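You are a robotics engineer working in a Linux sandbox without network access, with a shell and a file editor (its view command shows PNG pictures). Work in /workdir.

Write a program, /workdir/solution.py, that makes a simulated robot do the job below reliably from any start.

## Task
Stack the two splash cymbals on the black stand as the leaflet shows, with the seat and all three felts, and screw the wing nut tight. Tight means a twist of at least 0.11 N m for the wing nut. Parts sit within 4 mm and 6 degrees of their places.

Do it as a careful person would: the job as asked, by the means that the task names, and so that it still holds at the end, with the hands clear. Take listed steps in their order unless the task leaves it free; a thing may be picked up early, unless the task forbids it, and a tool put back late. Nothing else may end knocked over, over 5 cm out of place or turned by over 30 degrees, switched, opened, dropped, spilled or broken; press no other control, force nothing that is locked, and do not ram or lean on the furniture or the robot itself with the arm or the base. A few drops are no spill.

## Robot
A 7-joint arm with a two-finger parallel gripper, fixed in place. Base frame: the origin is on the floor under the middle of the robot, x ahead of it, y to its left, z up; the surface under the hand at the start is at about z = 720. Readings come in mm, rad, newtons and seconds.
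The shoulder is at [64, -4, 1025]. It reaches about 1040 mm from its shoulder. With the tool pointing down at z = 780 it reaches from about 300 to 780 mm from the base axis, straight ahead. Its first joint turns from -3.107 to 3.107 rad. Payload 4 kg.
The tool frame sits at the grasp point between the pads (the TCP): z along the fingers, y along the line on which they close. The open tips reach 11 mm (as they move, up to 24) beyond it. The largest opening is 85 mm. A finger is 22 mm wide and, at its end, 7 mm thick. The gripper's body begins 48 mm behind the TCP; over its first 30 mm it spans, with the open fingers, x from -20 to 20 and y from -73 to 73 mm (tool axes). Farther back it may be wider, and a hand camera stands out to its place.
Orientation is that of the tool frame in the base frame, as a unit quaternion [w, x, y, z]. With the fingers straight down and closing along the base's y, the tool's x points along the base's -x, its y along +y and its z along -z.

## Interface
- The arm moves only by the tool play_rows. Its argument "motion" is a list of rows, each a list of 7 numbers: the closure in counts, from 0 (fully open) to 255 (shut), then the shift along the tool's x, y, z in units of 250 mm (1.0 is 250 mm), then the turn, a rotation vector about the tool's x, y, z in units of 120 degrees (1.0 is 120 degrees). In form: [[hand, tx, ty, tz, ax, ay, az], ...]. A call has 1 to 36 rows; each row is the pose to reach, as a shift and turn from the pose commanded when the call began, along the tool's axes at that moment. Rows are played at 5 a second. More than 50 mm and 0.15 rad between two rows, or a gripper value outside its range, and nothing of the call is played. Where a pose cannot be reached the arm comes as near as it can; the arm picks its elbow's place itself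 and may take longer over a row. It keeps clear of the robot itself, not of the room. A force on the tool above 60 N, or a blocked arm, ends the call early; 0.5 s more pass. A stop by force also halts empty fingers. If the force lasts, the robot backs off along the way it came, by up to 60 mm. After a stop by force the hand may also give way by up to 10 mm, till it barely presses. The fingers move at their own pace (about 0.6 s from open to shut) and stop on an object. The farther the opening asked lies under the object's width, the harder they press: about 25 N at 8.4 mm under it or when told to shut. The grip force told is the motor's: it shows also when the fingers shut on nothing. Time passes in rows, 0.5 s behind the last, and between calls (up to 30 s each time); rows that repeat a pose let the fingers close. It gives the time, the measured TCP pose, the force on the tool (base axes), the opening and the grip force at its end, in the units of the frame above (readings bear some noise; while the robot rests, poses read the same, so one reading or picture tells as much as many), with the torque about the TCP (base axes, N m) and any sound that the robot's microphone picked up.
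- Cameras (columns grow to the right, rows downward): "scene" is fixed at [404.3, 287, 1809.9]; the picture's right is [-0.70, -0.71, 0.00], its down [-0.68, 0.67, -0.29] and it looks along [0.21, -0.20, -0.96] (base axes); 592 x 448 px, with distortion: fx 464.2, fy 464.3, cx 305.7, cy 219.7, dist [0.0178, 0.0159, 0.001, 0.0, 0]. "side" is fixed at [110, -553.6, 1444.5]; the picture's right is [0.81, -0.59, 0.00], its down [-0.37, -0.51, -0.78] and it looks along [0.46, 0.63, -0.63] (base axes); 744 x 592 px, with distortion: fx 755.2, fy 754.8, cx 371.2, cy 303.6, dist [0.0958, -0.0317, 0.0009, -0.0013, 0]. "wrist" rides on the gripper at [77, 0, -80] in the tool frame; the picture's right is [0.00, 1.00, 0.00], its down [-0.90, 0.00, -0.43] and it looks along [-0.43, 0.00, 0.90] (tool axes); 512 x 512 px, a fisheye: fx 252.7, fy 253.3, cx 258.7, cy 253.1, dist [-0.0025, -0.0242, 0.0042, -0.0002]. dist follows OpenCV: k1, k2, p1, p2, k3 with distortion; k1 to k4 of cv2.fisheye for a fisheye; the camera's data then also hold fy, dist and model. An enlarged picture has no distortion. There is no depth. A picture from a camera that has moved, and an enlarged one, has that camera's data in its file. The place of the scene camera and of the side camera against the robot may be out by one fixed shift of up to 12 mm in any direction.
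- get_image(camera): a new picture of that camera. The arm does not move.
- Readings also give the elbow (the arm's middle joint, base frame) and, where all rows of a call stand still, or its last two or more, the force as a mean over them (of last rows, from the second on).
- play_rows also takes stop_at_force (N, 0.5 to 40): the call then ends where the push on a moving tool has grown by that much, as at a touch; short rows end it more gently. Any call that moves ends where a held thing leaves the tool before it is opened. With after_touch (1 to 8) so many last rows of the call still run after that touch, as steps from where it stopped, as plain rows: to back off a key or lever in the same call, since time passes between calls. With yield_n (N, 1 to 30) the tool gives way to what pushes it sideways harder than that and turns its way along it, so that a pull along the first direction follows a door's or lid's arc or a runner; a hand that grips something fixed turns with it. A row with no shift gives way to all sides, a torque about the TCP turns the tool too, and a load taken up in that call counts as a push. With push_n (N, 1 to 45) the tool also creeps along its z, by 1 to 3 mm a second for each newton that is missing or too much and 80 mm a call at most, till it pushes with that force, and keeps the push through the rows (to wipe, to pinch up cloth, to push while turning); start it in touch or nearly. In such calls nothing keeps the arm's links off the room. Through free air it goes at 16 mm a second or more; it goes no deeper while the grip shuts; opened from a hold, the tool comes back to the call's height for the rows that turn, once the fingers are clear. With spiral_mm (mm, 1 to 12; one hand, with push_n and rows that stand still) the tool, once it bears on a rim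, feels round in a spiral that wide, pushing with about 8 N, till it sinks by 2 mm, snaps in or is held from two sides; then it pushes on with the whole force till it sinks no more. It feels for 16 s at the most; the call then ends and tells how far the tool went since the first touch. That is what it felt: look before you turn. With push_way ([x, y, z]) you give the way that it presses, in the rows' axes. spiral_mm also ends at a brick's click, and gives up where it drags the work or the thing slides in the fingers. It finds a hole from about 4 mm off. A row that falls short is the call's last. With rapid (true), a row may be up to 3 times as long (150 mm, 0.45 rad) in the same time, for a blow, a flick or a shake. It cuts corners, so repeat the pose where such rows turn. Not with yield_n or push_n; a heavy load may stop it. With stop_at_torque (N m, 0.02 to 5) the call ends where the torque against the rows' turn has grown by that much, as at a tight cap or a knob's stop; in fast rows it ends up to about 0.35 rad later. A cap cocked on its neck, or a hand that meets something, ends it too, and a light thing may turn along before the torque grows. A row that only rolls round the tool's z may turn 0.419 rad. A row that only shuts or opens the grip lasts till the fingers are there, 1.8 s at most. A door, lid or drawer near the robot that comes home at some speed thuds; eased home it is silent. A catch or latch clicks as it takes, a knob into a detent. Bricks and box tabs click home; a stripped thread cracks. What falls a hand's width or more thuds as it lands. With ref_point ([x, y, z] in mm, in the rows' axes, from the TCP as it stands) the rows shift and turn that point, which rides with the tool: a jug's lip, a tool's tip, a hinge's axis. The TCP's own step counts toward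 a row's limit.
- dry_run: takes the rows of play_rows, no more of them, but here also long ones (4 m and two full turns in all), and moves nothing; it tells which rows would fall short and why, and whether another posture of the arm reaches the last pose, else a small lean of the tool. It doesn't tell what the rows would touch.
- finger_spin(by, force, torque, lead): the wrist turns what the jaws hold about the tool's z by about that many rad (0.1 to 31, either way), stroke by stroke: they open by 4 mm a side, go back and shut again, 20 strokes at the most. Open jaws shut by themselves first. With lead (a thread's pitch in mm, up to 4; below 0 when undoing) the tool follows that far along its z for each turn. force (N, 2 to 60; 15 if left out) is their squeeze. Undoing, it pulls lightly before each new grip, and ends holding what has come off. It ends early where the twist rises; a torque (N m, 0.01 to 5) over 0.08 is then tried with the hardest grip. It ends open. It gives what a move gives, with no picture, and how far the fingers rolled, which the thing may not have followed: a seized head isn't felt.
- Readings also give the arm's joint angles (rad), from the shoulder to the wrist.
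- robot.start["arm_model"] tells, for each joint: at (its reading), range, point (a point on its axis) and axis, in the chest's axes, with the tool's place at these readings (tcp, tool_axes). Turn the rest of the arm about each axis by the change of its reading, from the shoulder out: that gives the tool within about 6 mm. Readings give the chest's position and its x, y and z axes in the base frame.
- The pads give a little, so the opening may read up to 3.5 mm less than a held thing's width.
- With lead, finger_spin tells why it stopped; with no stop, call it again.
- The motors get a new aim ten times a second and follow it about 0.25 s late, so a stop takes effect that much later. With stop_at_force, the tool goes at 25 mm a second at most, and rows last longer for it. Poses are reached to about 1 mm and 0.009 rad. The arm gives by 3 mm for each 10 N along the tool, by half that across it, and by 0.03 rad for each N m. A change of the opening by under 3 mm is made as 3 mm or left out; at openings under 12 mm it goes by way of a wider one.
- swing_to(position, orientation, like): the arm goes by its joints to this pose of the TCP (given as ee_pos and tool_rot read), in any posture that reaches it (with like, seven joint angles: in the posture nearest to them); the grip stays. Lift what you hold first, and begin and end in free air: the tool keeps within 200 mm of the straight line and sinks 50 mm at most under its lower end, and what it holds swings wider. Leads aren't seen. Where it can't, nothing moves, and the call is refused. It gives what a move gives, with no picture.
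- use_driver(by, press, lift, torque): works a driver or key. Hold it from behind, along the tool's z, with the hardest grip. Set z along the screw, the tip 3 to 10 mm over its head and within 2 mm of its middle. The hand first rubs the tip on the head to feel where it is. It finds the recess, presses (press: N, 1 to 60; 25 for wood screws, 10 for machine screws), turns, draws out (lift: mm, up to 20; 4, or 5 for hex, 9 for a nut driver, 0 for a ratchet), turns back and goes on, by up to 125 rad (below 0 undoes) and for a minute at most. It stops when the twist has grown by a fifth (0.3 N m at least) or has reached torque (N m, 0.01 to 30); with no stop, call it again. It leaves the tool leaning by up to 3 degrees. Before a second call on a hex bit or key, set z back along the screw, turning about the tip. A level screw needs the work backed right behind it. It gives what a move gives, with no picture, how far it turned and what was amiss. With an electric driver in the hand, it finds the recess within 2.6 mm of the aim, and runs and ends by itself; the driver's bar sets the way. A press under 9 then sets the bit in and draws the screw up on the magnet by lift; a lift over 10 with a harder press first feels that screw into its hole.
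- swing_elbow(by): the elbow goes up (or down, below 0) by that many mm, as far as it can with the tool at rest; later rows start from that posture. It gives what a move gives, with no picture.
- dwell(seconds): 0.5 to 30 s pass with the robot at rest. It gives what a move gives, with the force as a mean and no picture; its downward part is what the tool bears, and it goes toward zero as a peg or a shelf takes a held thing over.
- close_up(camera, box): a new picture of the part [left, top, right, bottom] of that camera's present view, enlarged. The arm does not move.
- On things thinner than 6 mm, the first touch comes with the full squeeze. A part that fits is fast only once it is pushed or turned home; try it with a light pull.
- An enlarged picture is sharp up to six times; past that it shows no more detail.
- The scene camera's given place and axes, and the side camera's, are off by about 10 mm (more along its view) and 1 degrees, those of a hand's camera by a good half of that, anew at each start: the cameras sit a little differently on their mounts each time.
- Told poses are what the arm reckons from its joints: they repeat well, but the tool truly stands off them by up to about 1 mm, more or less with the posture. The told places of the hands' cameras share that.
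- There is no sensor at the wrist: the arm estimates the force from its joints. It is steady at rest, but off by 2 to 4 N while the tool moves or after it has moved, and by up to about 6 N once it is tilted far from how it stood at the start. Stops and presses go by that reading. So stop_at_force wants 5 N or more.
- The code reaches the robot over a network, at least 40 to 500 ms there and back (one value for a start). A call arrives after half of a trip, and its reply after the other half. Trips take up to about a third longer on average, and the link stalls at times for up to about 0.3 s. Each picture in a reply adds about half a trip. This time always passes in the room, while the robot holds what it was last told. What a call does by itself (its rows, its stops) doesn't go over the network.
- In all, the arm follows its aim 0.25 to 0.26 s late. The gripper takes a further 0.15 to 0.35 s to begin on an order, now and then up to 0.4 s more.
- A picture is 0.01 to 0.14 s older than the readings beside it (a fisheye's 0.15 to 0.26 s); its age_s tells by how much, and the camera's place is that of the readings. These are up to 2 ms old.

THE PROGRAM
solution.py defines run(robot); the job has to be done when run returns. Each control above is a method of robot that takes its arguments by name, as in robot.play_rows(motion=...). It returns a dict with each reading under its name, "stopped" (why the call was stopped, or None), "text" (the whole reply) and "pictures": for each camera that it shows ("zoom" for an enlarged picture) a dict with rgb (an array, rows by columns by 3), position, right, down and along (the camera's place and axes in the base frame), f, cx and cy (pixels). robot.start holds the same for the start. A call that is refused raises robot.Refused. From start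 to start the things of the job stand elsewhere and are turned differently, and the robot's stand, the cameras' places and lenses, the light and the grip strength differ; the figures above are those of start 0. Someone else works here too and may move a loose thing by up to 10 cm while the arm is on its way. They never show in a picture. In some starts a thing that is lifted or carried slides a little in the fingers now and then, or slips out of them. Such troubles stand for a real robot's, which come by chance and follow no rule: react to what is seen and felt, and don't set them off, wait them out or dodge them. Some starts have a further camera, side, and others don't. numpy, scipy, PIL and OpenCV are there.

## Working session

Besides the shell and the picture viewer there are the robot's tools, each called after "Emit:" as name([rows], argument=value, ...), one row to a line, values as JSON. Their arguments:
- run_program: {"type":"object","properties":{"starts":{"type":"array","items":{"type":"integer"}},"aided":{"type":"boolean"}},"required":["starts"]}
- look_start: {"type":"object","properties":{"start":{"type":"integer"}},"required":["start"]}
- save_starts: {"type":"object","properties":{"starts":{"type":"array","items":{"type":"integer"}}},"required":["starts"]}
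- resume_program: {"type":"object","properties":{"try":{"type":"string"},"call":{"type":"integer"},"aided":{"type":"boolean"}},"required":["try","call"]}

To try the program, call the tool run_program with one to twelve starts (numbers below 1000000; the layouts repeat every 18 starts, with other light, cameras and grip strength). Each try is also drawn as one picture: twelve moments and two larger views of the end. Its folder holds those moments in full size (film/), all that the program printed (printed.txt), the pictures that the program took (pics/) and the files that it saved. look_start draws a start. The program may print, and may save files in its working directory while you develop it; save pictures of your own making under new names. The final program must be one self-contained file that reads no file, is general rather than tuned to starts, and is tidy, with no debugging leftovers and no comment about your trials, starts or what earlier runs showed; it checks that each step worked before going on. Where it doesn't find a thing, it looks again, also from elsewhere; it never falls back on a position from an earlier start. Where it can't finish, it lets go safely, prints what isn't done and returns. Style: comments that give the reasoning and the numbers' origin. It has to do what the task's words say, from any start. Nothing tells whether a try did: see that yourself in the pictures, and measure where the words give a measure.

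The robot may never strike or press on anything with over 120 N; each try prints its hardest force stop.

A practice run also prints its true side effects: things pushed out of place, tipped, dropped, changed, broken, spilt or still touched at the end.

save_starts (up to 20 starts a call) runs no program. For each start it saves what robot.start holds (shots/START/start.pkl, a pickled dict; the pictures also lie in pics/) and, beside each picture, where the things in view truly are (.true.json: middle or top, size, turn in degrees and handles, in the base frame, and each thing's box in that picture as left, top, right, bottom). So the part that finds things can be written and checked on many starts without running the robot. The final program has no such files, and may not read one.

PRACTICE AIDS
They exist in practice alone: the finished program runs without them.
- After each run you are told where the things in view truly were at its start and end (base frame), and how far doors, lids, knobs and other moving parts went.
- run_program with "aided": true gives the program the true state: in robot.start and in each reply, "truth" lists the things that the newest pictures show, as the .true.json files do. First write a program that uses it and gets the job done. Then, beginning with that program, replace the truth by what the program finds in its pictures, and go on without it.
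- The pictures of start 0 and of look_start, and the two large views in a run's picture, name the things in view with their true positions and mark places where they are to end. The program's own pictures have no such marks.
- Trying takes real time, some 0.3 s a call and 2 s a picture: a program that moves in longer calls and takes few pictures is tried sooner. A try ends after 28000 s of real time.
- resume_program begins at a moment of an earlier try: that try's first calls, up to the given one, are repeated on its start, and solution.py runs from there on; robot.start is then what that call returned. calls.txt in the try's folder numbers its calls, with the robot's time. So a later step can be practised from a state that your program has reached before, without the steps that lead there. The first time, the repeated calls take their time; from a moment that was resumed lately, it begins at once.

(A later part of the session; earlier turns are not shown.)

```bash
cd /workdir && ls && wc -l src/* && cat mk.sh && grep -h "FIND.*look_at_stand<lay_cymbal" runs/027*/log.txt | cut -c1-220
```

```text
chk.py
cym.py
dev_tail.py
devlib.py
drops.py
edit.py
exp.py
exp1.py
exp_post.py
lg.sh
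lib0.py
m2.py
m3.py
main.py
meas.py
mk.sh
pics
runs
shots
sl.sh
slid.py
solution.py
src
src_v1
src_v2
src_v3
start0
t1.py
t10.py
t11.py
t12.py
t13.py
t14.py
t15.py
t16.py
t17.py
t2.py
t3.py
t4.py
t5.py
t6.py
t7.py
t8.py
t9.py
tmp
tools_m.py
x_drop.py
x_drop2.py
x_felt.py
x_nut.py
   65 src/a_head.py
   47 src/a_parts.py
   80 src/b_view.py
  244 src/c_rings.py
   76 src/d_calib.py
  236 src/e_arm.py
  235 src/f_bench.py
  689 src/g_job.py
 1672 total
#!/bin/bash
cd /workdir; cat src/*.py > main.py
if [ "$1" = final ]; then cp main.py solution.py; else cat main.py dev_tail.py $1 > solution.py; fi
python3 -c "import ast;ast.parse(open('solution.py').read())" && wc -l solution.py
 182.6    FIND f065 look_at_stand<lay_cymbal<add stand [691.9  -7.5 720. ] d [4.4 0.7 0. ] tilt 0.0 sup 0.71
 262.0    FIND f096 look_at_stand<lay_cymbal<add large [691.8  -4.  825.7] d [4.4 4.1 0. ] tilt 0.0 sup 0.85
 133.9    FIND f049 look_at_stand<lay_cymbal<add stand [653.4 -42.9 720. ] d [ 3.  -5.9  0. ] tilt 0.0 sup 0.76
 247.6    FIND f083 look_at_stand<lay_cymbal<add large [652.9 -36.8 825.7] d [2.7 0.2 0. ] tilt 0.0 sup 0.93
 155.0    FIND f055 look_at_stand<lay_cymbal<add stand [692.2  75.2 720. ] d [ 2.6 -4.   0. ] tilt 0.0 sup 0.63
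 254.1    FIND f086 look_at_stand<lay_cymbal<add large [692.4  80.4 825.7] d [2.5 1.  0. ] tilt 0.0 sup 0.93
 217.8    FIND f076 look_at_stand<lay_cymbal<add stand [687.1  -8.4 720. ] d [ 1.5 -2.3  0. ] tilt 0.0 sup 0.69
 320.4    FIND f107 look_at_stand<lay_cymbal<add large [685.6  -8.5 825.7] d [-0.2 -2.2  0. ] tilt 0.0 sup 0.69
 187.7    FIND f050 look_at_stand<lay_cymbal<add stand [598.4 -35.6 720. ] d [ 1.5 -5.4  0. ] tilt 0.0 sup 0.76
 281.8    FIND f081 look_at_stand<lay_cymbal<add large [599.3 -28.5 825.7] d [2.4 1.4 0. ] tilt 0.0 sup 0.96
 150.8    FIND f050 look_at_stand<lay_cymbal<add stand [652.5 -41.8 720. ] d [ 2.6 -4.   0. ] tilt 0.0 sup 0.69
 232.3    FIND f090 look_at_stand<lay_cymbal<add large [652.5 -39.2 825.7] d [ 2.6 -1.4  0. ] tilt 0.0 sup 0.76
 208.2    FIND f070 look_at_stand<lay_cymbal<add stand [679.8 -14.4 720. ] d [ 0.9 -4.8  0. ] tilt 0.0 sup 0.61
 309.7    FIND f101 look_at_stand<lay_cymbal<add large [681.7  -9.2 825.7] d [2.6 0.2 0. ] tilt 0.0 sup 0.80
 175.0    FIND f085 look_at_stand<lay_cymbal<add stand [715.9 -35.8 720. ] d [ 2.5 -4.8  0. ] tilt 0.0 sup 0.61
 256.0    FIND f115 look_at_stand<lay_cymbal<add large [715.6 -29.3 825.7] d [2.3 1.9 0. ] tilt 0.0 sup 0.92
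 155.1    FIND f057 look_at_stand<lay_cymbal<add stand [724.6  16.2 720. ] d [ 4.8 -4.1  0. ] tilt 0.0 sup 0.68
 257.2    FIND f092 look_at_stand<lay_cymbal<add large [724.5  21.3 825.7] d [4. 2. 0.] tilt 0.0 sup 0.82
 143.5    FIND f053 look_at_stand<lay_cymbal<add stand [638.   11.3 720. ] d [6.1 2.2 0. ] tilt 0.0 sup 0.51
 238.1    FIND f085 look_at_stand<lay_cymbal<add large [634.6   8.7 825.7] d [ 2.9 -1.1  0. ] tilt 0.0 sup 0.86
 143.3    FIND f055 look_at_stand<lay_cymbal<add stand [712.1  22.  720. ] d [ 2.1 -2.7  0. ] tilt 0.0 sup 0.69
 234.9    FIND f086 look_at_stand<lay_cymbal<add large [711.9  26.5 825.7] d [1.9 1.6 0. ] tilt 0.0 sup 0.69
```

```bash
cd /workdir && cat src/a_head.py src/a_parts.py src/b_view.py src/c_rings.py
```

```text
"""Stack two splash cymbals on their stand and tighten the wing nut.

The leaflet's order is: seat (disc down), felt, large cymbal (bell up), felt,
small cymbal (bell up), felt, wing nut.  Every part is a body of revolution, so
one routine finds them all: it fits their circular edges in the pictures.  A part
and the rod are measured in the same picture just before they meet, so that the
camera's errors and any slide in the fingers drop out.

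Lengths are in mm and angles in degrees, unless a comment says otherwise.
"""
from contextlib import suppress
from copy import copy
from dataclasses import dataclass
from itertools import product

import cv2
import numpy as np
from scipy.optimize import least_squares
from scipy.spatial.transform import Rotation

UP = np.array([0.0, 0.0, 1.0])
TABLE = 720.0                   # height of the table top, from the task's text


class Trouble(Exception):
    """A step did not go as it should."""


class OutOfReach(Trouble):
    """The arm fell short of a pose."""


def rot(axis, degrees):
    return Rotation.from_euler(axis, degrees, degrees=True).as_matrix()


def rotvec(vector):
    return Rotation.from_rotvec(vector).as_matrix()


def unit(vector):
    return vector / np.linalg.norm(vector, axis=-1, keepdims=True)


def tipping(start, goal):
    """The shortest turn, as a rotation vector, from one direction to another."""
    return np.cross(start, goal) / max(np.sinc(np.arccos(np.clip(start @ goal, -1, 1)) / np.pi), 0.01)


def at(place, z):
    return np.array([place[0], place[1], z], float)


def gap(a, b):
    """Distance between two places, seen from above."""
    return float(np.hypot(a[0] - b[0], a[1] - b[1]))


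def bearing(vector):
    return float(np.degrees(np.arctan2(vector[1], vector[0])))


def wrap(angle, period=360.0):
    return (angle + period / 2) % period - period / 2


# ---------------------------------------------------------------- the parts
# All sizes were measured in enlarged pictures.  Heights count from a part's foot, the face
# that it rests on; a cymbal's foot is the underside of its bell.

WHOLE, NEAR = "whole", "near half"


@dataclass(frozen=True)
class Part:
    name: str
    rings: tuple                # circular edges: (radius, height, how much of it shows)
    solids: tuple               # cylinders that enclose it: (radius, from, to)
    rise: float = 0.0           # how much higher the next part lies on the stack
    width: float = 0.0          # where the jaws take it
    opening: float = 0.0        # of the jaws, to go round it
    tips: float = 0.0           # height of the finger tips when they hold it

    @property
    def radius(self):
        return max(radius for radius, _, _ in self.solids)


STAND = Part("stand", ((69.7, 9.0, WHOLE), (12.4, 85.0, WHOLE)),
             ((70, 0, 12), (40, 0, 20), (13, 0, 85), (6, 0, 151)), rise=85.0)
ROD_TIP = ((3.15, 0.0, WHOLE),)
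ROD_TOP = TABLE + 151.0
SLEEVE_TOP = TABLE + 131.0      # of the seat, once it is on the stand
PITCH = 1.25                    # of the rod's thread
REST = Part("rest", (), ((50, 0, 15), (17, 0, 70), (6, 0, 80)), rise=69.6)

SEAT = Part("seat", ((20.0, 8.0, WHOLE), (6.25, 46.0, WHOLE), (4.55, 46.0, WHOLE), (20.0, 0.0, NEAR)),
            ((20, 0, 8), (6.5, 0, 46)), rise=8.0, width=12.5, opening=30, tips=20)
FELT = Part("felt", ((19.0, 12.7, WHOLE), (7.5, 12.7, WHOLE), (19.0, 0.0, NEAR)),
            ((19, 0, 13),), rise=12.7, width=38, opening=54, tips=3.5)
NUT = Part("wing nut", ((10.55, 17.0, WHOLE), (4.3, 17.0, WHOLE)),
           ((11, 0, 17), (26, 4, 25)), width=22, opening=38, tips=3.0)
SPAN = 50.0                     # of the nut, over its wings
# A wing's outline as (radius, height), from the top of the body round to its foot.
WING = ((10.0, 17.0), (15.0, 25.2), (22.5, 25.0), (25.0, 21.5), (23.6, 10.0), (11.0, 2.5))
LARGE = Part("large cymbal", ((100.0, -21.0, WHOLE), (7.5, 1.3, WHOLE)),
             ((100, -22, -17), (75, -18, -13), (39, -14, 2)), rise=1.5)
SMALL = Part("small cymbal", ((76.0, -18.0, WHOLE), (7.5, 1.3, WHOLE)),
             ((76, -19, -13), (39, -14, 2)), rise=1.5)
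CYMBALS = (LARGE, SMALL)
ORDER = (SEAT, FELT, LARGE, FELT, SMALL, FELT, NUT)


# ---------------------------------------------------------------- pictures

class View:
    """A picture with its lens and the pose of its camera."""

    def __init__(self, picture, mount=np.zeros(6)):
        self.picture = picture
        self.colours = np.asarray(picture["rgb"], np.float32)[..., :3]
        told = np.column_stack([picture[k] for k in ("right", "down", "along")])
        # mount: the camera's shift and turn (rad) from where it is told to be.
        self.position = np.asarray(picture["position"], float) + told @ mount[:3]
        self.axes = told @ rotvec(mount[3:])

    def project(self, points):
        """Pixels of points of the base frame."""
        lens = self.picture
        x, y, z = np.moveaxis((np.asarray(points, float) - self.position) @ self.axes, -1, 0)
        if lens.get("model") == "fisheye":
            r = np.maximum(np.hypot(x, y), 1e-9)
            t = np.minimum(np.arctan2(r, z), 1.5)
            scale = t * np.polyval([*lens["dist"][::-1], 1], t * t) / r
            a, b = x * scale, y * scale
        else:
            a, b = x / np.maximum(z, 1e-3), y / np.maximum(z, 1e-3)
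            if lens.get("dist") is not None:
                k1, k2, p1, p2, k3 = lens["dist"]
                q = np.minimum(a * a + b * b, 2.0)
                scale = np.polyval([k3, k2, k1, 1], q)
                a, b = (a * scale + 2 * p1 * a * b + p2 * (q + 2 * a * a),
                        b * scale + 2 * p2 * a * b + p1 * (q + 2 * b * b))
        return np.stack([lens["f"] * a + lens["cx"],
                         (lens.get("fy") or lens["f"]) * b + lens["cy"]], -1)

    def slide(self, point, z):
        """The point at another height that shows in the same pixel."""
        return self.position + (point - self.position) * (z - self.position[2]) / (point[2] - self.position[2])

    def unsquashed(self, pose, ratio):
        """The view as if what the jaws have squashed to a share of its width were round again."""
        view, across = copy(self), pose.axes[:, 1]
        view.axes = self.axes + (ratio - 1) * np.outer(across, across @ self.axes)
        view.position = self.position + (1 / ratio - 1) * across * (across @ (self.position - pose.position))
        return view

    def holds(self, pixels, margin=2):
        """Which pixels lie in the picture; a fisheye's corners are black."""
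        height, width = self.colours.shape[:2]
        inside = ((pixels >= margin) & (pixels <= (width - 1 - margin, height - 1 - margin))).all(-1)
        if self.picture.get("model") == "fisheye":
            centre = (self.picture["cx"], self.picture["cy"])
            inside &= np.linalg.norm(pixels - centre, axis=-1) < 0.5 * width - margin
        return inside

    def plan(self, points):
        """The colours at a grid of points, and which of them are in view."""
        pixels = self.project(points)
        return sample(self.colours, pixels), self.holds(pixels)


def sample(image, pixels):
    """Interpolated values of an image at an array (rows, columns, 2) of pixels."""
    return cv2.remap(image, pixels.astype(np.float32), None, cv2.INTER_LINEAR,
                     borderMode=cv2.BORDER_REPLICATE)


def grid(centre, half, step, normal=UP):
    """A plane grid of points; when it is level, rows run along x and columns along y."""
    x, y = np.meshgrid(*(np.arange(-h, h + step / 2, step) for h in np.broadcast_to(half, 2)), indexing="ij")
    return centre + np.stack([x, y], -1) @ rotvec(tipping(UP, normal)).T[:2]


def blur(image, sigma):
    return cv2.GaussianBlur(image, (0, 0), sigma)


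def disc(radius):
    size = 2 * int(round(radius)) + 1
    return cv2.getStructuringElement(cv2.MORPH_ELLIPSE, (size, size))


# ---------------------------------------------------------------- fitting circular edges

def tone(colours):
    """Compressed colours, so that edges in shade count as much as lit ones."""
    return np.log(colours + 30.0)


def edge_directions(colours, step=1.0):
    """Per pixel (cos, sin) of twice the edge's angle, fading out for faint edges.  A step is the
    size of the finest detail that counts, in pixels."""
    image = blur(tone(colours), 0.8 * step)
    gx = cv2.Sobel(image, cv2.CV_32F, 0, 1, scale=step / 8)
    gy = cv2.Sobel(image, cv2.CV_32F, 1, 0, scale=step / 8)
    xx, yy, xy = (gx * gx).sum(-1), (gy * gy).sum(-1), (gx * gy).sum(-1)
    total = xx + yy + 0.05 ** 2          # 5 % per step lies well above the grain
    return (xx - yy) / total, 2 * xy / total


def ring_scores(view, rings, centre, half, step, axis=UP):
    """For each place of a grid square to a part's axis, how well the part there explains the picture."""
    whole = [(r, h) for r, h, seen in rings if seen == WHOLE and r > 2.5 * step]
    total = 0.0
    for radius, height in whole:
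        pad = int(radius / step) + 3
        points = grid(centre + height * axis, np.add(half, pad * step), step, axis)
        colours, inside = view.plan(points)
        x, y = np.mgrid[-pad:pad + 1, -pad:pad + 1]
        band = np.exp(-(np.hypot(x, y) - radius / step) ** 2)
        twice = 2 * np.arctan2(y, x)
        for field, wave in zip(edge_directions(colours), (np.cos(twice), np.sin(twice))):
            kernel = (band * wave / band.sum()).astype(np.float32)
            total = total + cv2.filter2D(field * inside, -1, kernel)[pad:-pad, pad:-pad]
    return total / len(whole), grid(centre, half, step, axis)


def peaks(scores, points, count, apart):
    """The best places of a score map, at least so far apart, with their scores."""
    scores = scores.copy()
    for _ in range(count):
        best = np.unravel_index(np.argmax(scores), scores.shape)
        yield points[best], float(scores[best])
        scores[np.linalg.norm(points - points[best], axis=-1) < apart] = -np.inf


class Fit:
    """Where a part is: the middle of its foot, its axis, and the share of its edges seen there.
    That support is 0.6 to 0.95 for a part in plain view, and up to 0.35 where there is none."""

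    def __init__(self, foot, axis=UP, support=0.0):
        self.foot, self.axis, self.support = np.array(foot, float), np.array(axis, float), support

    @property
    def tilt(self):
        return float(np.degrees(np.arccos(np.clip(self.axis[2], -1, 1))))

    def point(self, height):
        return self.foot + height * self.axis


def ring_points(fit, radius, height, count=72):
    """Points round a ring of a part, and the outward directions there."""
    first = unit(np.cross(np.eye(3)[np.abs(fit.axis).argmin()], fit.axis))
    turn = np.linspace(0, 2 * np.pi, count, endpoint=False)[:, None]
    spokes = np.cos(turn) * first + np.sin(turn) * np.cross(fit.axis, first)
    return fit.point(height) + radius * spokes, spokes


def ring_offsets(view, ring, fit, reach):
    """Look across one ring for its edge.  Per point: how it moves with the part's pose, how far
    off the edge is (both in mm across the line of sight), how clear it is, and a pixel's size."""
    radius, height, seen = ring
    points, spokes = ring_points(fit, radius, height, 72 if radius < 30 else 144)
    facing = (spokes * unit(view.position - points)).sum(1)
    pixels = view.project(points)
    keep = view.holds(pixels, 4) & ((seen == WHOLE) | (facing > 0.05))
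    if keep.sum() < 3:
        return None
    points, spokes, pixels = points[keep], spokes[keep], pixels[keep]
    shifts = np.stack([view.project(points + e) - pixels for e in np.eye(3)], -1)
    along = unit(np.einsum("nij,nj->ni", shifts, np.cross(fit.axis, spokes)))
    normal = along[:, ::-1] * (1, -1)
    pixel = np.sqrt(2 / (shifts ** 2).sum((1, 2)))

    reach = max(reach, 2.0 * pixel.mean())
    step = max(0.6 * pixel.mean(), reach / 16)
    offsets = np.arange(-reach - 2 * step, reach + 2.5 * step, step)
    lines = pixels[:, None] + offsets[None, :, None] * (normal / pixel[:, None])[:, None]
    profile = cv2.GaussianBlur(tone(sample(view.colours, lines)), (5, 1), 1.0)
    slope = np.linalg.norm(np.gradient(profile, axis=1), axis=-1)
    crest = np.zeros_like(slope, bool)
    crest[:, 1:-1] = (slope[:, 1:-1] >= slope[:, :-2]) & (slope[:, 1:-1] > slope[:, 2:])
    # Of several edges on a line, a clear one near the expected place is the right one.
    merit = crest * np.sqrt(slope) * np.exp(-0.5 * (offsets / (0.6 * reach)) ** 2)
    rows, best = np.arange(len(points)), np.clip(merit.argmax(1), 1, len(offsets) - 2)
    before, top, after = (slope[rows, best + k] for k in (-1, 0, 1))
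    found = offsets[best] + step * np.clip(
        0.5 * (before - after) / np.minimum(before - 2 * top + after, -1e-9), -1, 1)
    clear = crest[rows, best] * top ** 2 / (top ** 2 + 0.03 ** 2)       # the grain gives slopes of about 0.015

    moves = np.einsum("ni,nij->nj", normal, shifts) * pixel[:, None]
    lever = np.cross(points - fit.foot, moves)
    return np.column_stack([moves, lever[:, 1], -lever[:, 0]]), found, clear, pixel


def fit_rings(views, rings, start, reach=2.0, sideways=50.0, height=0.01, tilt=0.01):
    """Refine a part's pose; sideways, height and tilt say how far it may be off the start's."""
    fit = Fit(start.foot, start.axis)
    prior = 1 / np.array([sideways, sideways, height, np.radians(tilt), np.radians(tilt)])
    for width in (reach, reach, reach / 2, reach / 2, 0.7, 0.7):
        parts = [ring_offsets(view, ring, fit, width) for view in views for ring in rings]
        parts = [p for p in parts if p]
        if not parts:
            return Fit(start.foot, start.axis)
        jacobian, found, clear, pixel = (np.concatenate(p) for p in zip(*parts))
        tolerance = np.maximum(0.3, 0.5 * pixel)
        so_far = np.r_[fit.foot - start.foot, (fit.axis - start.axis)[:2]]
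        change = np.zeros(5)
        for scale in (max(width, 1.0) / 0.3, max(width, 1.0) / 0.6, 1.5, 1, 1):
            misfit = (found - jacobian @ change) / tolerance
            weight = clear / (1 + (misfit / scale) ** 2) ** 2 / (4 * tolerance) ** 2
            change = np.linalg.solve(jacobian.T * weight @ jacobian + np.diag(prior ** 2),
                                     jacobian.T * weight @ found - prior ** 2 * so_far)
        support = float(np.mean(clear * (np.abs(misfit) < 1.3)))
        fit = Fit(fit.foot + change[:3], unit(fit.axis + [*change[3:], 0]), support)
    return fit


def find(view, rings, guess, search, tilt=0.01, height=None):
    """The best fit of a part that stands about as guessed, within a search distance.

    The camera's errors change a part's apparent size by up to 3 %.  So unless the height itself
    is asked for, the distance is left free, and the fit then slid to the guess's height."""
    step = min(2.0, min(radius for radius, _, _ in rings) / 6)
    scores, points = ring_scores(view, rings, guess.foot, search, step, guess.axis)
    freedom = height or 0.03 * np.linalg.norm(view.position - guess.foot)
    fits = [fit_rings([view], rings, Fit(place, guess.axis), max(1.0, 1.5 * step, 0.04 * rings[0][0]),
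                      height=freedom, tilt=tilt) for place, _ in peaks(scores, points, 3, 4 * step)]
    best = max(fits, key=lambda fit: fit.support)
    return best if height else Fit(view.slide(best.foot, guess.foot[2]), best.axis, best.support)


def strokes(corners, count=4):
    """Short pieces (n, 2, 3) of the line through some corners."""
    points = np.concatenate([np.linspace(a, b, count + 1) for a, b in zip(corners, corners[1:])])
    pieces = np.stack([points[:-1], points[1:]], 1)
    return pieces[np.ptp(pieces, axis=1).any(1)]


def edge_field(view, spot, slack):
    """A picture's edge directions, each spread by some slack (mm) as seen at a spot."""
    pixel = np.linalg.norm(spot - view.position) / view.picture["f"]
    return blur(np.dstack(edge_directions(view.colours, max(1.0, 0.4 / pixel))), slack / pixel)


def alignments(view, field, pieces):
    """For sets of short lines (sets, n, 2, 3), how well the picture's edges run along each of them."""
    pixels = view.project(pieces)
    right, down = np.moveaxis(pixels[:, :, 1] - pixels[:, :, 0], -1, 0)
    length = np.hypot(right, down) + 1e-6
    edges = sample(field, pixels.mean(2))
    along = edges[..., 0] * (right ** 2 - down ** 2) - edges[..., 1] * 2 * right * down
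    return along / length / length.mean(1, keepdims=True)


NUDGES = np.array(list(product((0, -1, 1), repeat=3)))


def outline_support(view, outline, play):
    """The share of an outline that has an edge along it, within some play."""
    field = edge_field(view, outline[0, 0], 0.2)
    return float(alignments(view, field, outline + play * NUDGES[:, None, None]).max(0).mean())


def find_wings(view, nut):
    """The direction of an upright nut's wings, and how much of their outline shows."""
    def face(side, corners):
        return np.concatenate([strokes([(end * r, 2.5 * side, z) for r, z in corners]) for end in (1, -1)])

    angles = np.arange(0.0, 180, 2)
    both = np.concatenate([face(1, WING[:-1]), face(-1, WING[:-1])])
    turned = np.array([nut.foot + both @ rot("z", angle).T for angle in angles])
    angle = angles[alignments(view, edge_field(view, nut.foot, 0.5), turned).mean(1).argmax()]
    near = np.sign((view.position - nut.foot) @ rot("z", angle)[:, 1])
    in_view = np.concatenate([face(near, WING[:-1]), face(-near, WING[:3])])
    return float(angle), outline_support(view, nut.foot + in_view @ rot("z", angle).T, 0.6)


NUT_EDGES = np.concatenate(
    [strokes([(end * r, side, z) for r, z in WING], 3) for end in (1, -1) for side in (2.5, -2.5)]
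    + [strokes([(radius * np.cos(a), radius * np.sin(a), z) for a in np.linspace(0, 2 * np.pi, 17)], 1)
       for radius in (10.8, 4.3) for z in (0, 17)])


def nut_outline(sight):
    """The edges of a nut that show from a direction of its own frame, about the point 12 mm up its axis."""
    side = 11 * unit(np.cross(sight, UP) + 1e-9)
    edges = np.concatenate([NUT_EDGES, strokes([side, side + 17 * UP]), strokes([-side, 17 * UP - side])])
    # An edge is hidden where the line of sight from it passes through the body or a wing.
    x, y, z = (edges.mean(1) + np.arange(1.5, 40, 1.5)[:, None, None] * sight).T
    in_body = (np.hypot(x, y) < 10.4) & (z > 0.2) & (z < 16.8)
    in_wing = (np.abs(y) < 2.3) & np.all([(r1 - r0) * (z - z0) < (z1 - z0) * (np.abs(x) - r0) for (r0, z0), (r1, z1)
                                          in zip(WING, WING[1:] + WING[:1])], axis=0)
    return edges[~(in_body | in_wing).any(1)] - 12 * UP


def find_fallen_nut(view, place, search):
    """The best fit of a nut that lies near a place.  It rests on its side, rolled by up to 20 degrees
    onto a wing, or on its head, tipped by 44; either way its axis is 11 mm high at 12 from the foot."""
    fields = {slack: edge_field(view, place, slack) for slack in (1.2, 0.8, 0.5, 0.3)}

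    def outline(middle, frame):
        return nut_outline(unit(view.position - middle) @ frame)

    def best_of(middles, frames, slack):
        middles = middles.reshape(-1, 3)
        pieces = outline(middles.mean(0), frames[0]) @ frames.transpose(0, 2, 1)[:, None]
        sets = (middles[:, None, None, None] + pieces).reshape(-1, *pieces.shape[1:])
        scores = alignments(view, fields[slack], sets).mean(1)
        return scores.max(), middles[scores.argmax() // len(frames)], frames[scores.argmax() % len(frames)]

    places, guesses, fits = grid(place + 11 * UP, search, 2.5), [], []
    for pitch, rolls in ((0, (-18, 0, 18)), (44, (0,))):
        frames = [from_aside(yaw, pitch, 1) @ rot("z", roll) for yaw in range(0, 360, 10) for roll in rolls]
        guesses += sorted((best_of(places, frame[None], 1.2) for frame in frames), key=lambda guess: guess[0])[-4:]
    for _, middle, frame in guesses:
        for step in (1.2, 1.2, 0.8, 0.8, 0.5, 0.5, 0.3, 0.3):
            ways = np.array([*view.axes.T[:2], 0.02 * (middle - view.position)])     # right, down, farther
            _, middle, frame = best_of(middle + step * NUDGES @ ways, rotvec(0.06 * step * NUDGES) @ frame, step)
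        support = outline_support(view, middle + outline(middle, frame) @ frame.T, 0.35)
        fits.append(Fit(view.slide(middle, place[2] + 11) - 12 * frame[:, 2], frame[:, 2], support))
    return max(fits, key=lambda fit: fit.support)


def ring_tone(view, fit, radius, height):
    """The typical red, green and blue tone round a ring of a part."""
    return np.median(tone(view.plan(ring_points(fit, radius, height)[0][None])[0][0]), axis=0)


def is_red(view, fit):
    """Felt is about 0.8 redder than green in tone, grey things about 0."""
    red, green, blue = ring_tone(view, fit, 13.0, 12.7)
    return red - green > 0.35 and green - blue < 0.25
```

```bash
cd /workdir && cat src/d_calib.py src/e_arm.py
```

```text
# ---------------------------------------------------------------- the table and the hand camera

WORK = (np.array([640.0, 0.0, TABLE]), (440, 560))     # middle and half size of what the arm reaches


def bare_table(colours, inside, step):
    """Where a plan view shows nothing but the table: smooth, and about as green as most of it."""
    shade = tone(blur(colours, 1.0))
    rough = np.sqrt(sum((np.gradient(shade, axis=k) ** 2).sum(-1) for k in (0, 1))) / step
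    green = shade[..., 1] - shade[..., 0]
    smooth = inside & (rough < 0.02)
    usual = np.median(green[smooth & (green > np.percentile(green[smooth], 40))])
    return smooth & (green > usual - 0.11)


def table_matches(first, second, step=1.5, size=32, slack=8):
    """Pairs of table points at which two views show the same patch of the marbling."""
    points = grid(WORK[0], (360, 400), step)
    grain, clean = [], []
    for view in (first, second):
        colours, inside = view.plan(points)
        bare = cv2.erode(bare_table(colours, inside, step).astype(np.uint8), disc(6 / step))
        light = np.log(colours.sum(-1) + 30)
        weight = bare.astype(np.float32)
        smooth = [blur(light * weight, s) / (blur(weight, s) + 1e-6) for s in (1.0, 4.0)]
        grain.append((smooth[0] - smooth[1]) * weight)
        clean.append(weight)
    pairs = []
    for i in range(slack, points.shape[0] - size - slack, size // 2):
        for j in range(slack, points.shape[1] - size - slack, size // 2):
            patch = np.s_[i:i + size, j:j + size]
            if min(clean[0][patch].mean(), clean[1][patch].mean()) < 0.9:
                continue
            around = grain[1][i - slack:i + size + slack, j - slack:j + size + slack]
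            match = cv2.matchTemplate(around, grain[0][patch], cv2.TM_CCOEFF_NORMED)
            a, b = np.unravel_index(match.argmax(), match.shape)
            if match[a, b] < 0.55 or not (0 < a < 2 * slack and 0 < b < 2 * slack):
                continue
            slope = np.array([match[a + 1, b] - match[a - 1, b], match[a, b + 1] - match[a, b - 1]]) / 2
            mixed = (match[a + 1, b + 1] - match[a + 1, b - 1] - match[a - 1, b + 1] + match[a - 1, b - 1]) / 4
            curve = np.array([[match[a + 1, b] + match[a - 1, b] - 2 * match[a, b], mixed],
                              [mixed, match[a, b + 1] + match[a, b - 1] - 2 * match[a, b]]])
            if np.linalg.eigvalsh(curve)[1] > -0.02:
                continue
            shift = np.array([a, b]) - slack - np.linalg.solve(curve, slope)
            here = points[patch].mean((0, 1))
            pairs.append([here, here + step * np.array([*shift, 0])])
    return np.reshape(pairs, (-1, 2, 3))


def calibrate(pictures):
    """The hand camera's mount: the one with which all pictures put the marbling in the same place."""
    mount = np.zeros(6)
    spread = np.r_[[6.0] * 3, np.radians([0.7] * 3)]       # what the task says it may be off by
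    for slack in (12, 4):
        views = [View(p, mount) for p in pictures]
        seen = []
        for i, j in zip(*np.triu_indices(len(views), 1)):
            pairs = table_matches(views[i], views[j], slack=slack)
            seen.append([(k, (pairs[:, n] - views[k].position) @ views[k].axes) for n, k in enumerate((i, j))])

        def misfit(guess):
            moved = [View(p, guess) for p in pictures]
            apart = []
            for both in seen:
                ends = []
                for k, rays in both:
                    rays = rays @ moved[k].axes.T
                    ends.append(rays[:, :2] * (TABLE - moved[k].position[2]) / rays[:, 2:] + moved[k].position[:2])
                apart.append((ends[0] - ends[1]).ravel())
            return np.concatenate([*apart, 0.3 * guess / spread])

        for scale in (3.0, 0.5):
            mount = least_squares(misfit, mount, x_scale=spread, loss="cauchy", f_scale=scale).x
    return mount

# ---------------------------------------------------------------- poses and reach

class Pose:
    """A place of the TCP and the tool's axes there."""

    def __init__(self, position, axes):
        self.position, self.axes = np.array(position, float), np.array(axes, float)

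    def moved(self, shift):
        return Pose(self.position + shift, self.axes)

    def back(self, distance):
        return self.moved(-distance * self.axes[:, 2])

    def lifted(self, z):
        return Pose(at(self.position, z), self.axes)

    def rolled(self, degrees):
        return Pose(self.position, self.axes @ rot("z", degrees))

    def outside(self, points):
        """Points of the tool frame, in the base frame."""
        return points @ self.axes.T + self.position

    def inside(self, points):
        return (points - self.position) @ self.axes

    def distance(self, other):
        """The way to another pose, with a degree counted as 3 mm."""
        turn = np.degrees(Rotation.from_matrix(self.axes.T @ other.axes).magnitude())
        return max(np.linalg.norm(other.position - self.position), 3 * turn)

    def steps(self, goal, pace=40.0, turn=7.5):
        """Evenly spaced poses on the straight way to a goal, which is the last of them."""
        shift = goal.position - self.position
        spin = Rotation.from_matrix(self.axes.T @ goal.axes).as_rotvec()
        count = int(max(np.linalg.norm(shift) / pace, np.degrees(np.linalg.norm(spin)) / turn)) + 1
        shares = np.arange(1, count + 1)[:, None] / count
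        return [Pose(self.position + k * shift, self.axes @ r) for k, r in zip(shares, rotvec(shares * spin))]


def from_above(yaw, lean=0.0, roll=180.0):
    """Fingers down, leaning toward yaw; with roll 180 the camera is on the side of yaw."""
    return rot("z", yaw) @ rot("y", 180 - lean) @ rot("z", roll)


def from_aside(yaw, pitch, flip):
    """Fingers toward yaw and pitched down, one above the other; flip 1 has the camera on the left."""
    return rot("z", yaw) @ rot("y", pitch) @ np.array([[0, 0, 1], [flip, 0, 0], [0, flip, 0]])


# The arm, after robot.start["arm_model"]: shoulder, link lengths, and joint ranges (rad) less
# a margin.  The plans keep the elbow straight above the line from shoulder to wrist.
SHOULDER = np.array([60.0, 0.0, 1025.0])
UPPER_ARM, FOREARM, HAND = 420.8, 314.4, 309.5
JOINTS_FROM = np.array([-2.0, -1.5, -1.0, 0.3, -2.8, -1.92, -2.8])
JOINTS_TO = np.array([2.0, 2.0, 1.0, 2.44, 2.8, 1.92, 2.8])


def posture(poses):
    """Joint angles for each pose; the wrist bends down for grips from above, else up."""
    axes = np.array([p.axes for p in poses])
    wrist = np.array([p.position for p in poses]) - HAND * axes[:, :, 2] - SHOULDER
    swing = np.arctan2(wrist[:, 1], wrist[:, 0])
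    cosine = ((wrist ** 2).sum(1) - UPPER_ARM ** 2 - FOREARM ** 2) / (2 * UPPER_ARM * FOREARM)
    elbow = np.arccos(np.clip(cosine, -1, 1))
    lift = (np.arctan2(np.hypot(wrist[:, 0], wrist[:, 1]), wrist[:, 2])
            - np.arctan2(FOREARM * np.sin(elbow), UPPER_ARM + FOREARM * np.cos(elbow)))
    forearm = Rotation.from_euler("ZY", np.column_stack([swing, lift + elbow])).as_matrix()
    rest = forearm.transpose(0, 2, 1) @ axes
    bend = np.where(axes[:, 2, 2] < -0.5, 1.0, -1.0)
    return np.column_stack([
        swing, lift, 0 * lift, elbow, -np.arctan2(bend * rest[:, 1, 2], bend * rest[:, 0, 2]),
        bend * np.arccos(np.clip(rest[:, 2, 2], -1, 1)),
        np.arctan2(bend * rest[:, 2, 1], bend * rest[:, 2, 0])])


def joint_margin(poses):
    """How far (rad) the joints stay inside their ranges at these poses, and the wrist from being
    straight, where it would have to spin.  Below 0 they don't."""
    joints = posture(poses)
    return float(min(np.minimum(joints - JOINTS_FROM, JOINTS_TO - joints).min(), np.abs(joints[:, 5]).min() - 0.15))


def tool_pose(q):
    """The pose that seven joint angles give."""
    upper = Rotation.from_euler("ZYZ", [q[0], q[1], -q[2]]).as_matrix()
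    fore = upper @ rotvec([0, q[3], 0])
    axes = fore @ Rotation.from_euler("ZYZ", [-q[4], q[5], np.pi - q[6]]).as_matrix()
    return Pose(SHOULDER + UPPER_ARM * upper[:, 2] + FOREARM * fore[:, 2] + HAND * axes[:, 2], axes)


def swing_path(*postures):
    """The poses that the tool passes when the joints turn evenly from posture to posture."""
    return [tool_pose(q) for a, b in zip(postures, postures[1:]) for q in np.linspace(a, b, 16)]


CAMERA = np.array([[77.0, 0.0, -80.0]])     # the hand camera's place in the tool frame


def tip_reach(opening):
    """How far the finger tips stand beyond the TCP: 24 when shut, 11 when wide open."""
    return 24.0 - 13.0 * (opening / 85.0) ** 3


def hand_points(opening):
    """Points on the hand's surface in the tool frame, from the task's text and pictures of it."""
    half, tip, knuckle = opening / 2, tip_reach(opening), min(62 + 0.17 * opening, 73)
    outline = np.array([(11, half, tip - 37), (11, half, tip), (11, half + 7, tip), (11, half + 12.5, tip - 7),
                        (11, half + 12.5, tip - 37), (14, min(half + 32, 73), tip - 51), (20, knuckle, -62),
                        (20, knuckle, -80), (30, 40, -100)])
    edge = np.concatenate([np.linspace(a, b, 5) for a, b in zip(outline, outline[1:])])
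    points = [edge * (x, y, 1) for x in (-1, -0.33, 0.33, 1) for y in (-1, 1)]
    boxes = (((-20, -37, -60), (20, 37, -48)), ((40, -15, -117), (98, 15, -84)),     # palm, camera
             ((-54, -17, -121), (-34, 17, -84)), ((20, -45, -165), (80, 45, -138)))  # plug, wrist module
    for low, high in boxes:
        points.append(np.stack(np.meshgrid(*np.linspace(low, high, 4).T), -1).reshape(-1, 3))
    points += [ring_points(Fit([0, 0, z]), 46, 0, 12)[0] for z in range(-350, -90, 25)]
    return np.concatenate(points)


def part_points(part, fit):
    return np.concatenate([ring_points(fit, radius, height, 12 if radius < 30 else 36)[0]
                           for radius, *heights in part.solids for height in heights])


# ---------------------------------------------------------------- the robot

class Arm:
    """Motion in absolute poses, on top of the robot's relative rows."""

    def __init__(self, robot):
        self.robot = robot
        self.opening = 85.0
        self.read(robot.start)

    def read(self, reply):
        w, x, y, z = reply["tool_rot"]
        self.reply = reply
        self.pose = self.aim = Pose(reply["ee_pos"], Rotation.from_quat([x, y, z, w]).as_matrix())

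    def play(self, poses, openings=None, **limits):
        """Pass through poses, a row each.  Tells whether a touch that was asked for stopped it."""
        openings = np.broadcast_to(self.opening if openings is None else openings, len(poses))
        first, shortfalls = 0, 0
        while first < len(poses):
            batch, start = poses[first:first + 36], self.aim
            rows = [[255 * (1 - opening / 85), *start.inside(pose.position) / 250,
                     *Rotation.from_matrix(start.axes.T @ pose.axes).as_rotvec(degrees=True) / 120]
                    for pose, opening in zip(batch, openings[first:])]
            self.opening = float(openings[first + len(batch) - 1])
            self.read(self.robot.play_rows(motion=np.round(rows, 5).tolist(), **limits))
            if self.reply["stopped"]:
                if limits and "left the tool" not in self.reply["stopped"]:
                    return True
                raise Trouble(self.reply["stopped"])
            miss = self.pose.position - batch[-1].position
            if "push_n" in limits:
                first += len(batch)
            elif np.linalg.norm(miss) < 7:
                # Rows count from the commanded pose, which readings show only through a scatter.
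                twist = Rotation.from_matrix(batch[-1].axes.T @ self.pose.axes).as_rotvec()
                self.aim = Pose(batch[-1].position + 0.25 * miss, batch[-1].axes @ rotvec(0.25 * twist))
                first += len(batch)
            elif shortfalls < 2:
                # A row that falls short ends the call: take the path up again where the arm is.
                first += int(np.argmin([self.pose.distance(pose) for pose in batch]))
                shortfalls += 1
            else:
                raise OutOfReach("the arm fell short of its pose")
        return False

    def move(self, *goals, pace=40.0, opening=None):
        """Go through free air; a last row at rest lets the arm settle for a picture."""
        path = [self.aim]
        for goal in goals:
            path += path[-1].steps(goal, pace)
        self.play(path[1:] + path[-1:], opening)

    def feel(self, goal, force=6.0, pace=5.0):
        """Go slowly; tells whether something was met on the way."""
        return self.play(self.aim.steps(goal, pace), stop_at_force=force)

    def grip(self, opening):
        try:
            self.play([self.aim] * 3, opening)
        except Trouble:         # a felt that gives way is at times reported as lost
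            self.play([self.aim] * 3, opening)

    def swing(self, goal):
        """Go by the joints, which also puts the elbow where the plans expect it.  Tells if it could."""
        x, y, z, w = Rotation.from_matrix(goal.axes).as_quat().tolist()
        try:
            self.read(self.robot.swing_to(position=goal.position.tolist(), orientation=[w, x, y, z],
                                          like=posture([goal])[0].tolist()))
        except self.robot.Refused:
            return False
        if self.reply["stopped"]:
            raise Trouble(self.reply["stopped"])
        return True

    @property
    def width(self):
        return self.reply["gripper_width"]

    @property
    def twist(self):
        """Torque against a clockwise turn (N m); it bears an offset, so only its changes count."""
        return self.reply["torque"][2]


class Eyes:
    """Pictures from the hand camera and the scene camera, with their corrections."""

    def __init__(self, robot, arm):
        self.robot, self.arm, self.home = robot, arm, arm.pose
        self.mount = {"wrist": np.zeros(6), "scene": np.zeros(6)}

    def wide(self, camera="wrist"):
        return View(self.robot.get_image(camera=camera)["pictures"][camera], self.mount[camera])

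    def close(self, spots, radius, camera="wrist"):
        """An enlarged picture that takes in everything within a radius of some spots."""
        lens = View(self.robot.start["pictures"][camera], self.mount[camera])
        points = np.concatenate([ring_points(Fit(spot), radius, 0, 16)[0] for spot in np.atleast_2d(spots)])
        if camera == "wrist":
            points = self.home.outside(self.arm.pose.inside(points))
        pixels = lens.project(points)
        size = np.array(lens.colours.shape[1::-1])
        half = np.maximum(np.ptp(pixels, axis=0) / 2, size / 14)     # sharp up to six times
        middle = np.clip((pixels.max(0) + pixels.min(0)) / 2, size / 14, size * 13 / 14)
        box = np.r_[np.maximum(middle - half, 0), np.minimum(middle + half, size)]
        reply = self.robot.close_up(camera=camera, box=[int(round(v)) for v in box])
        return View(reply["pictures"]["zoom"], self.mount[camera])
```

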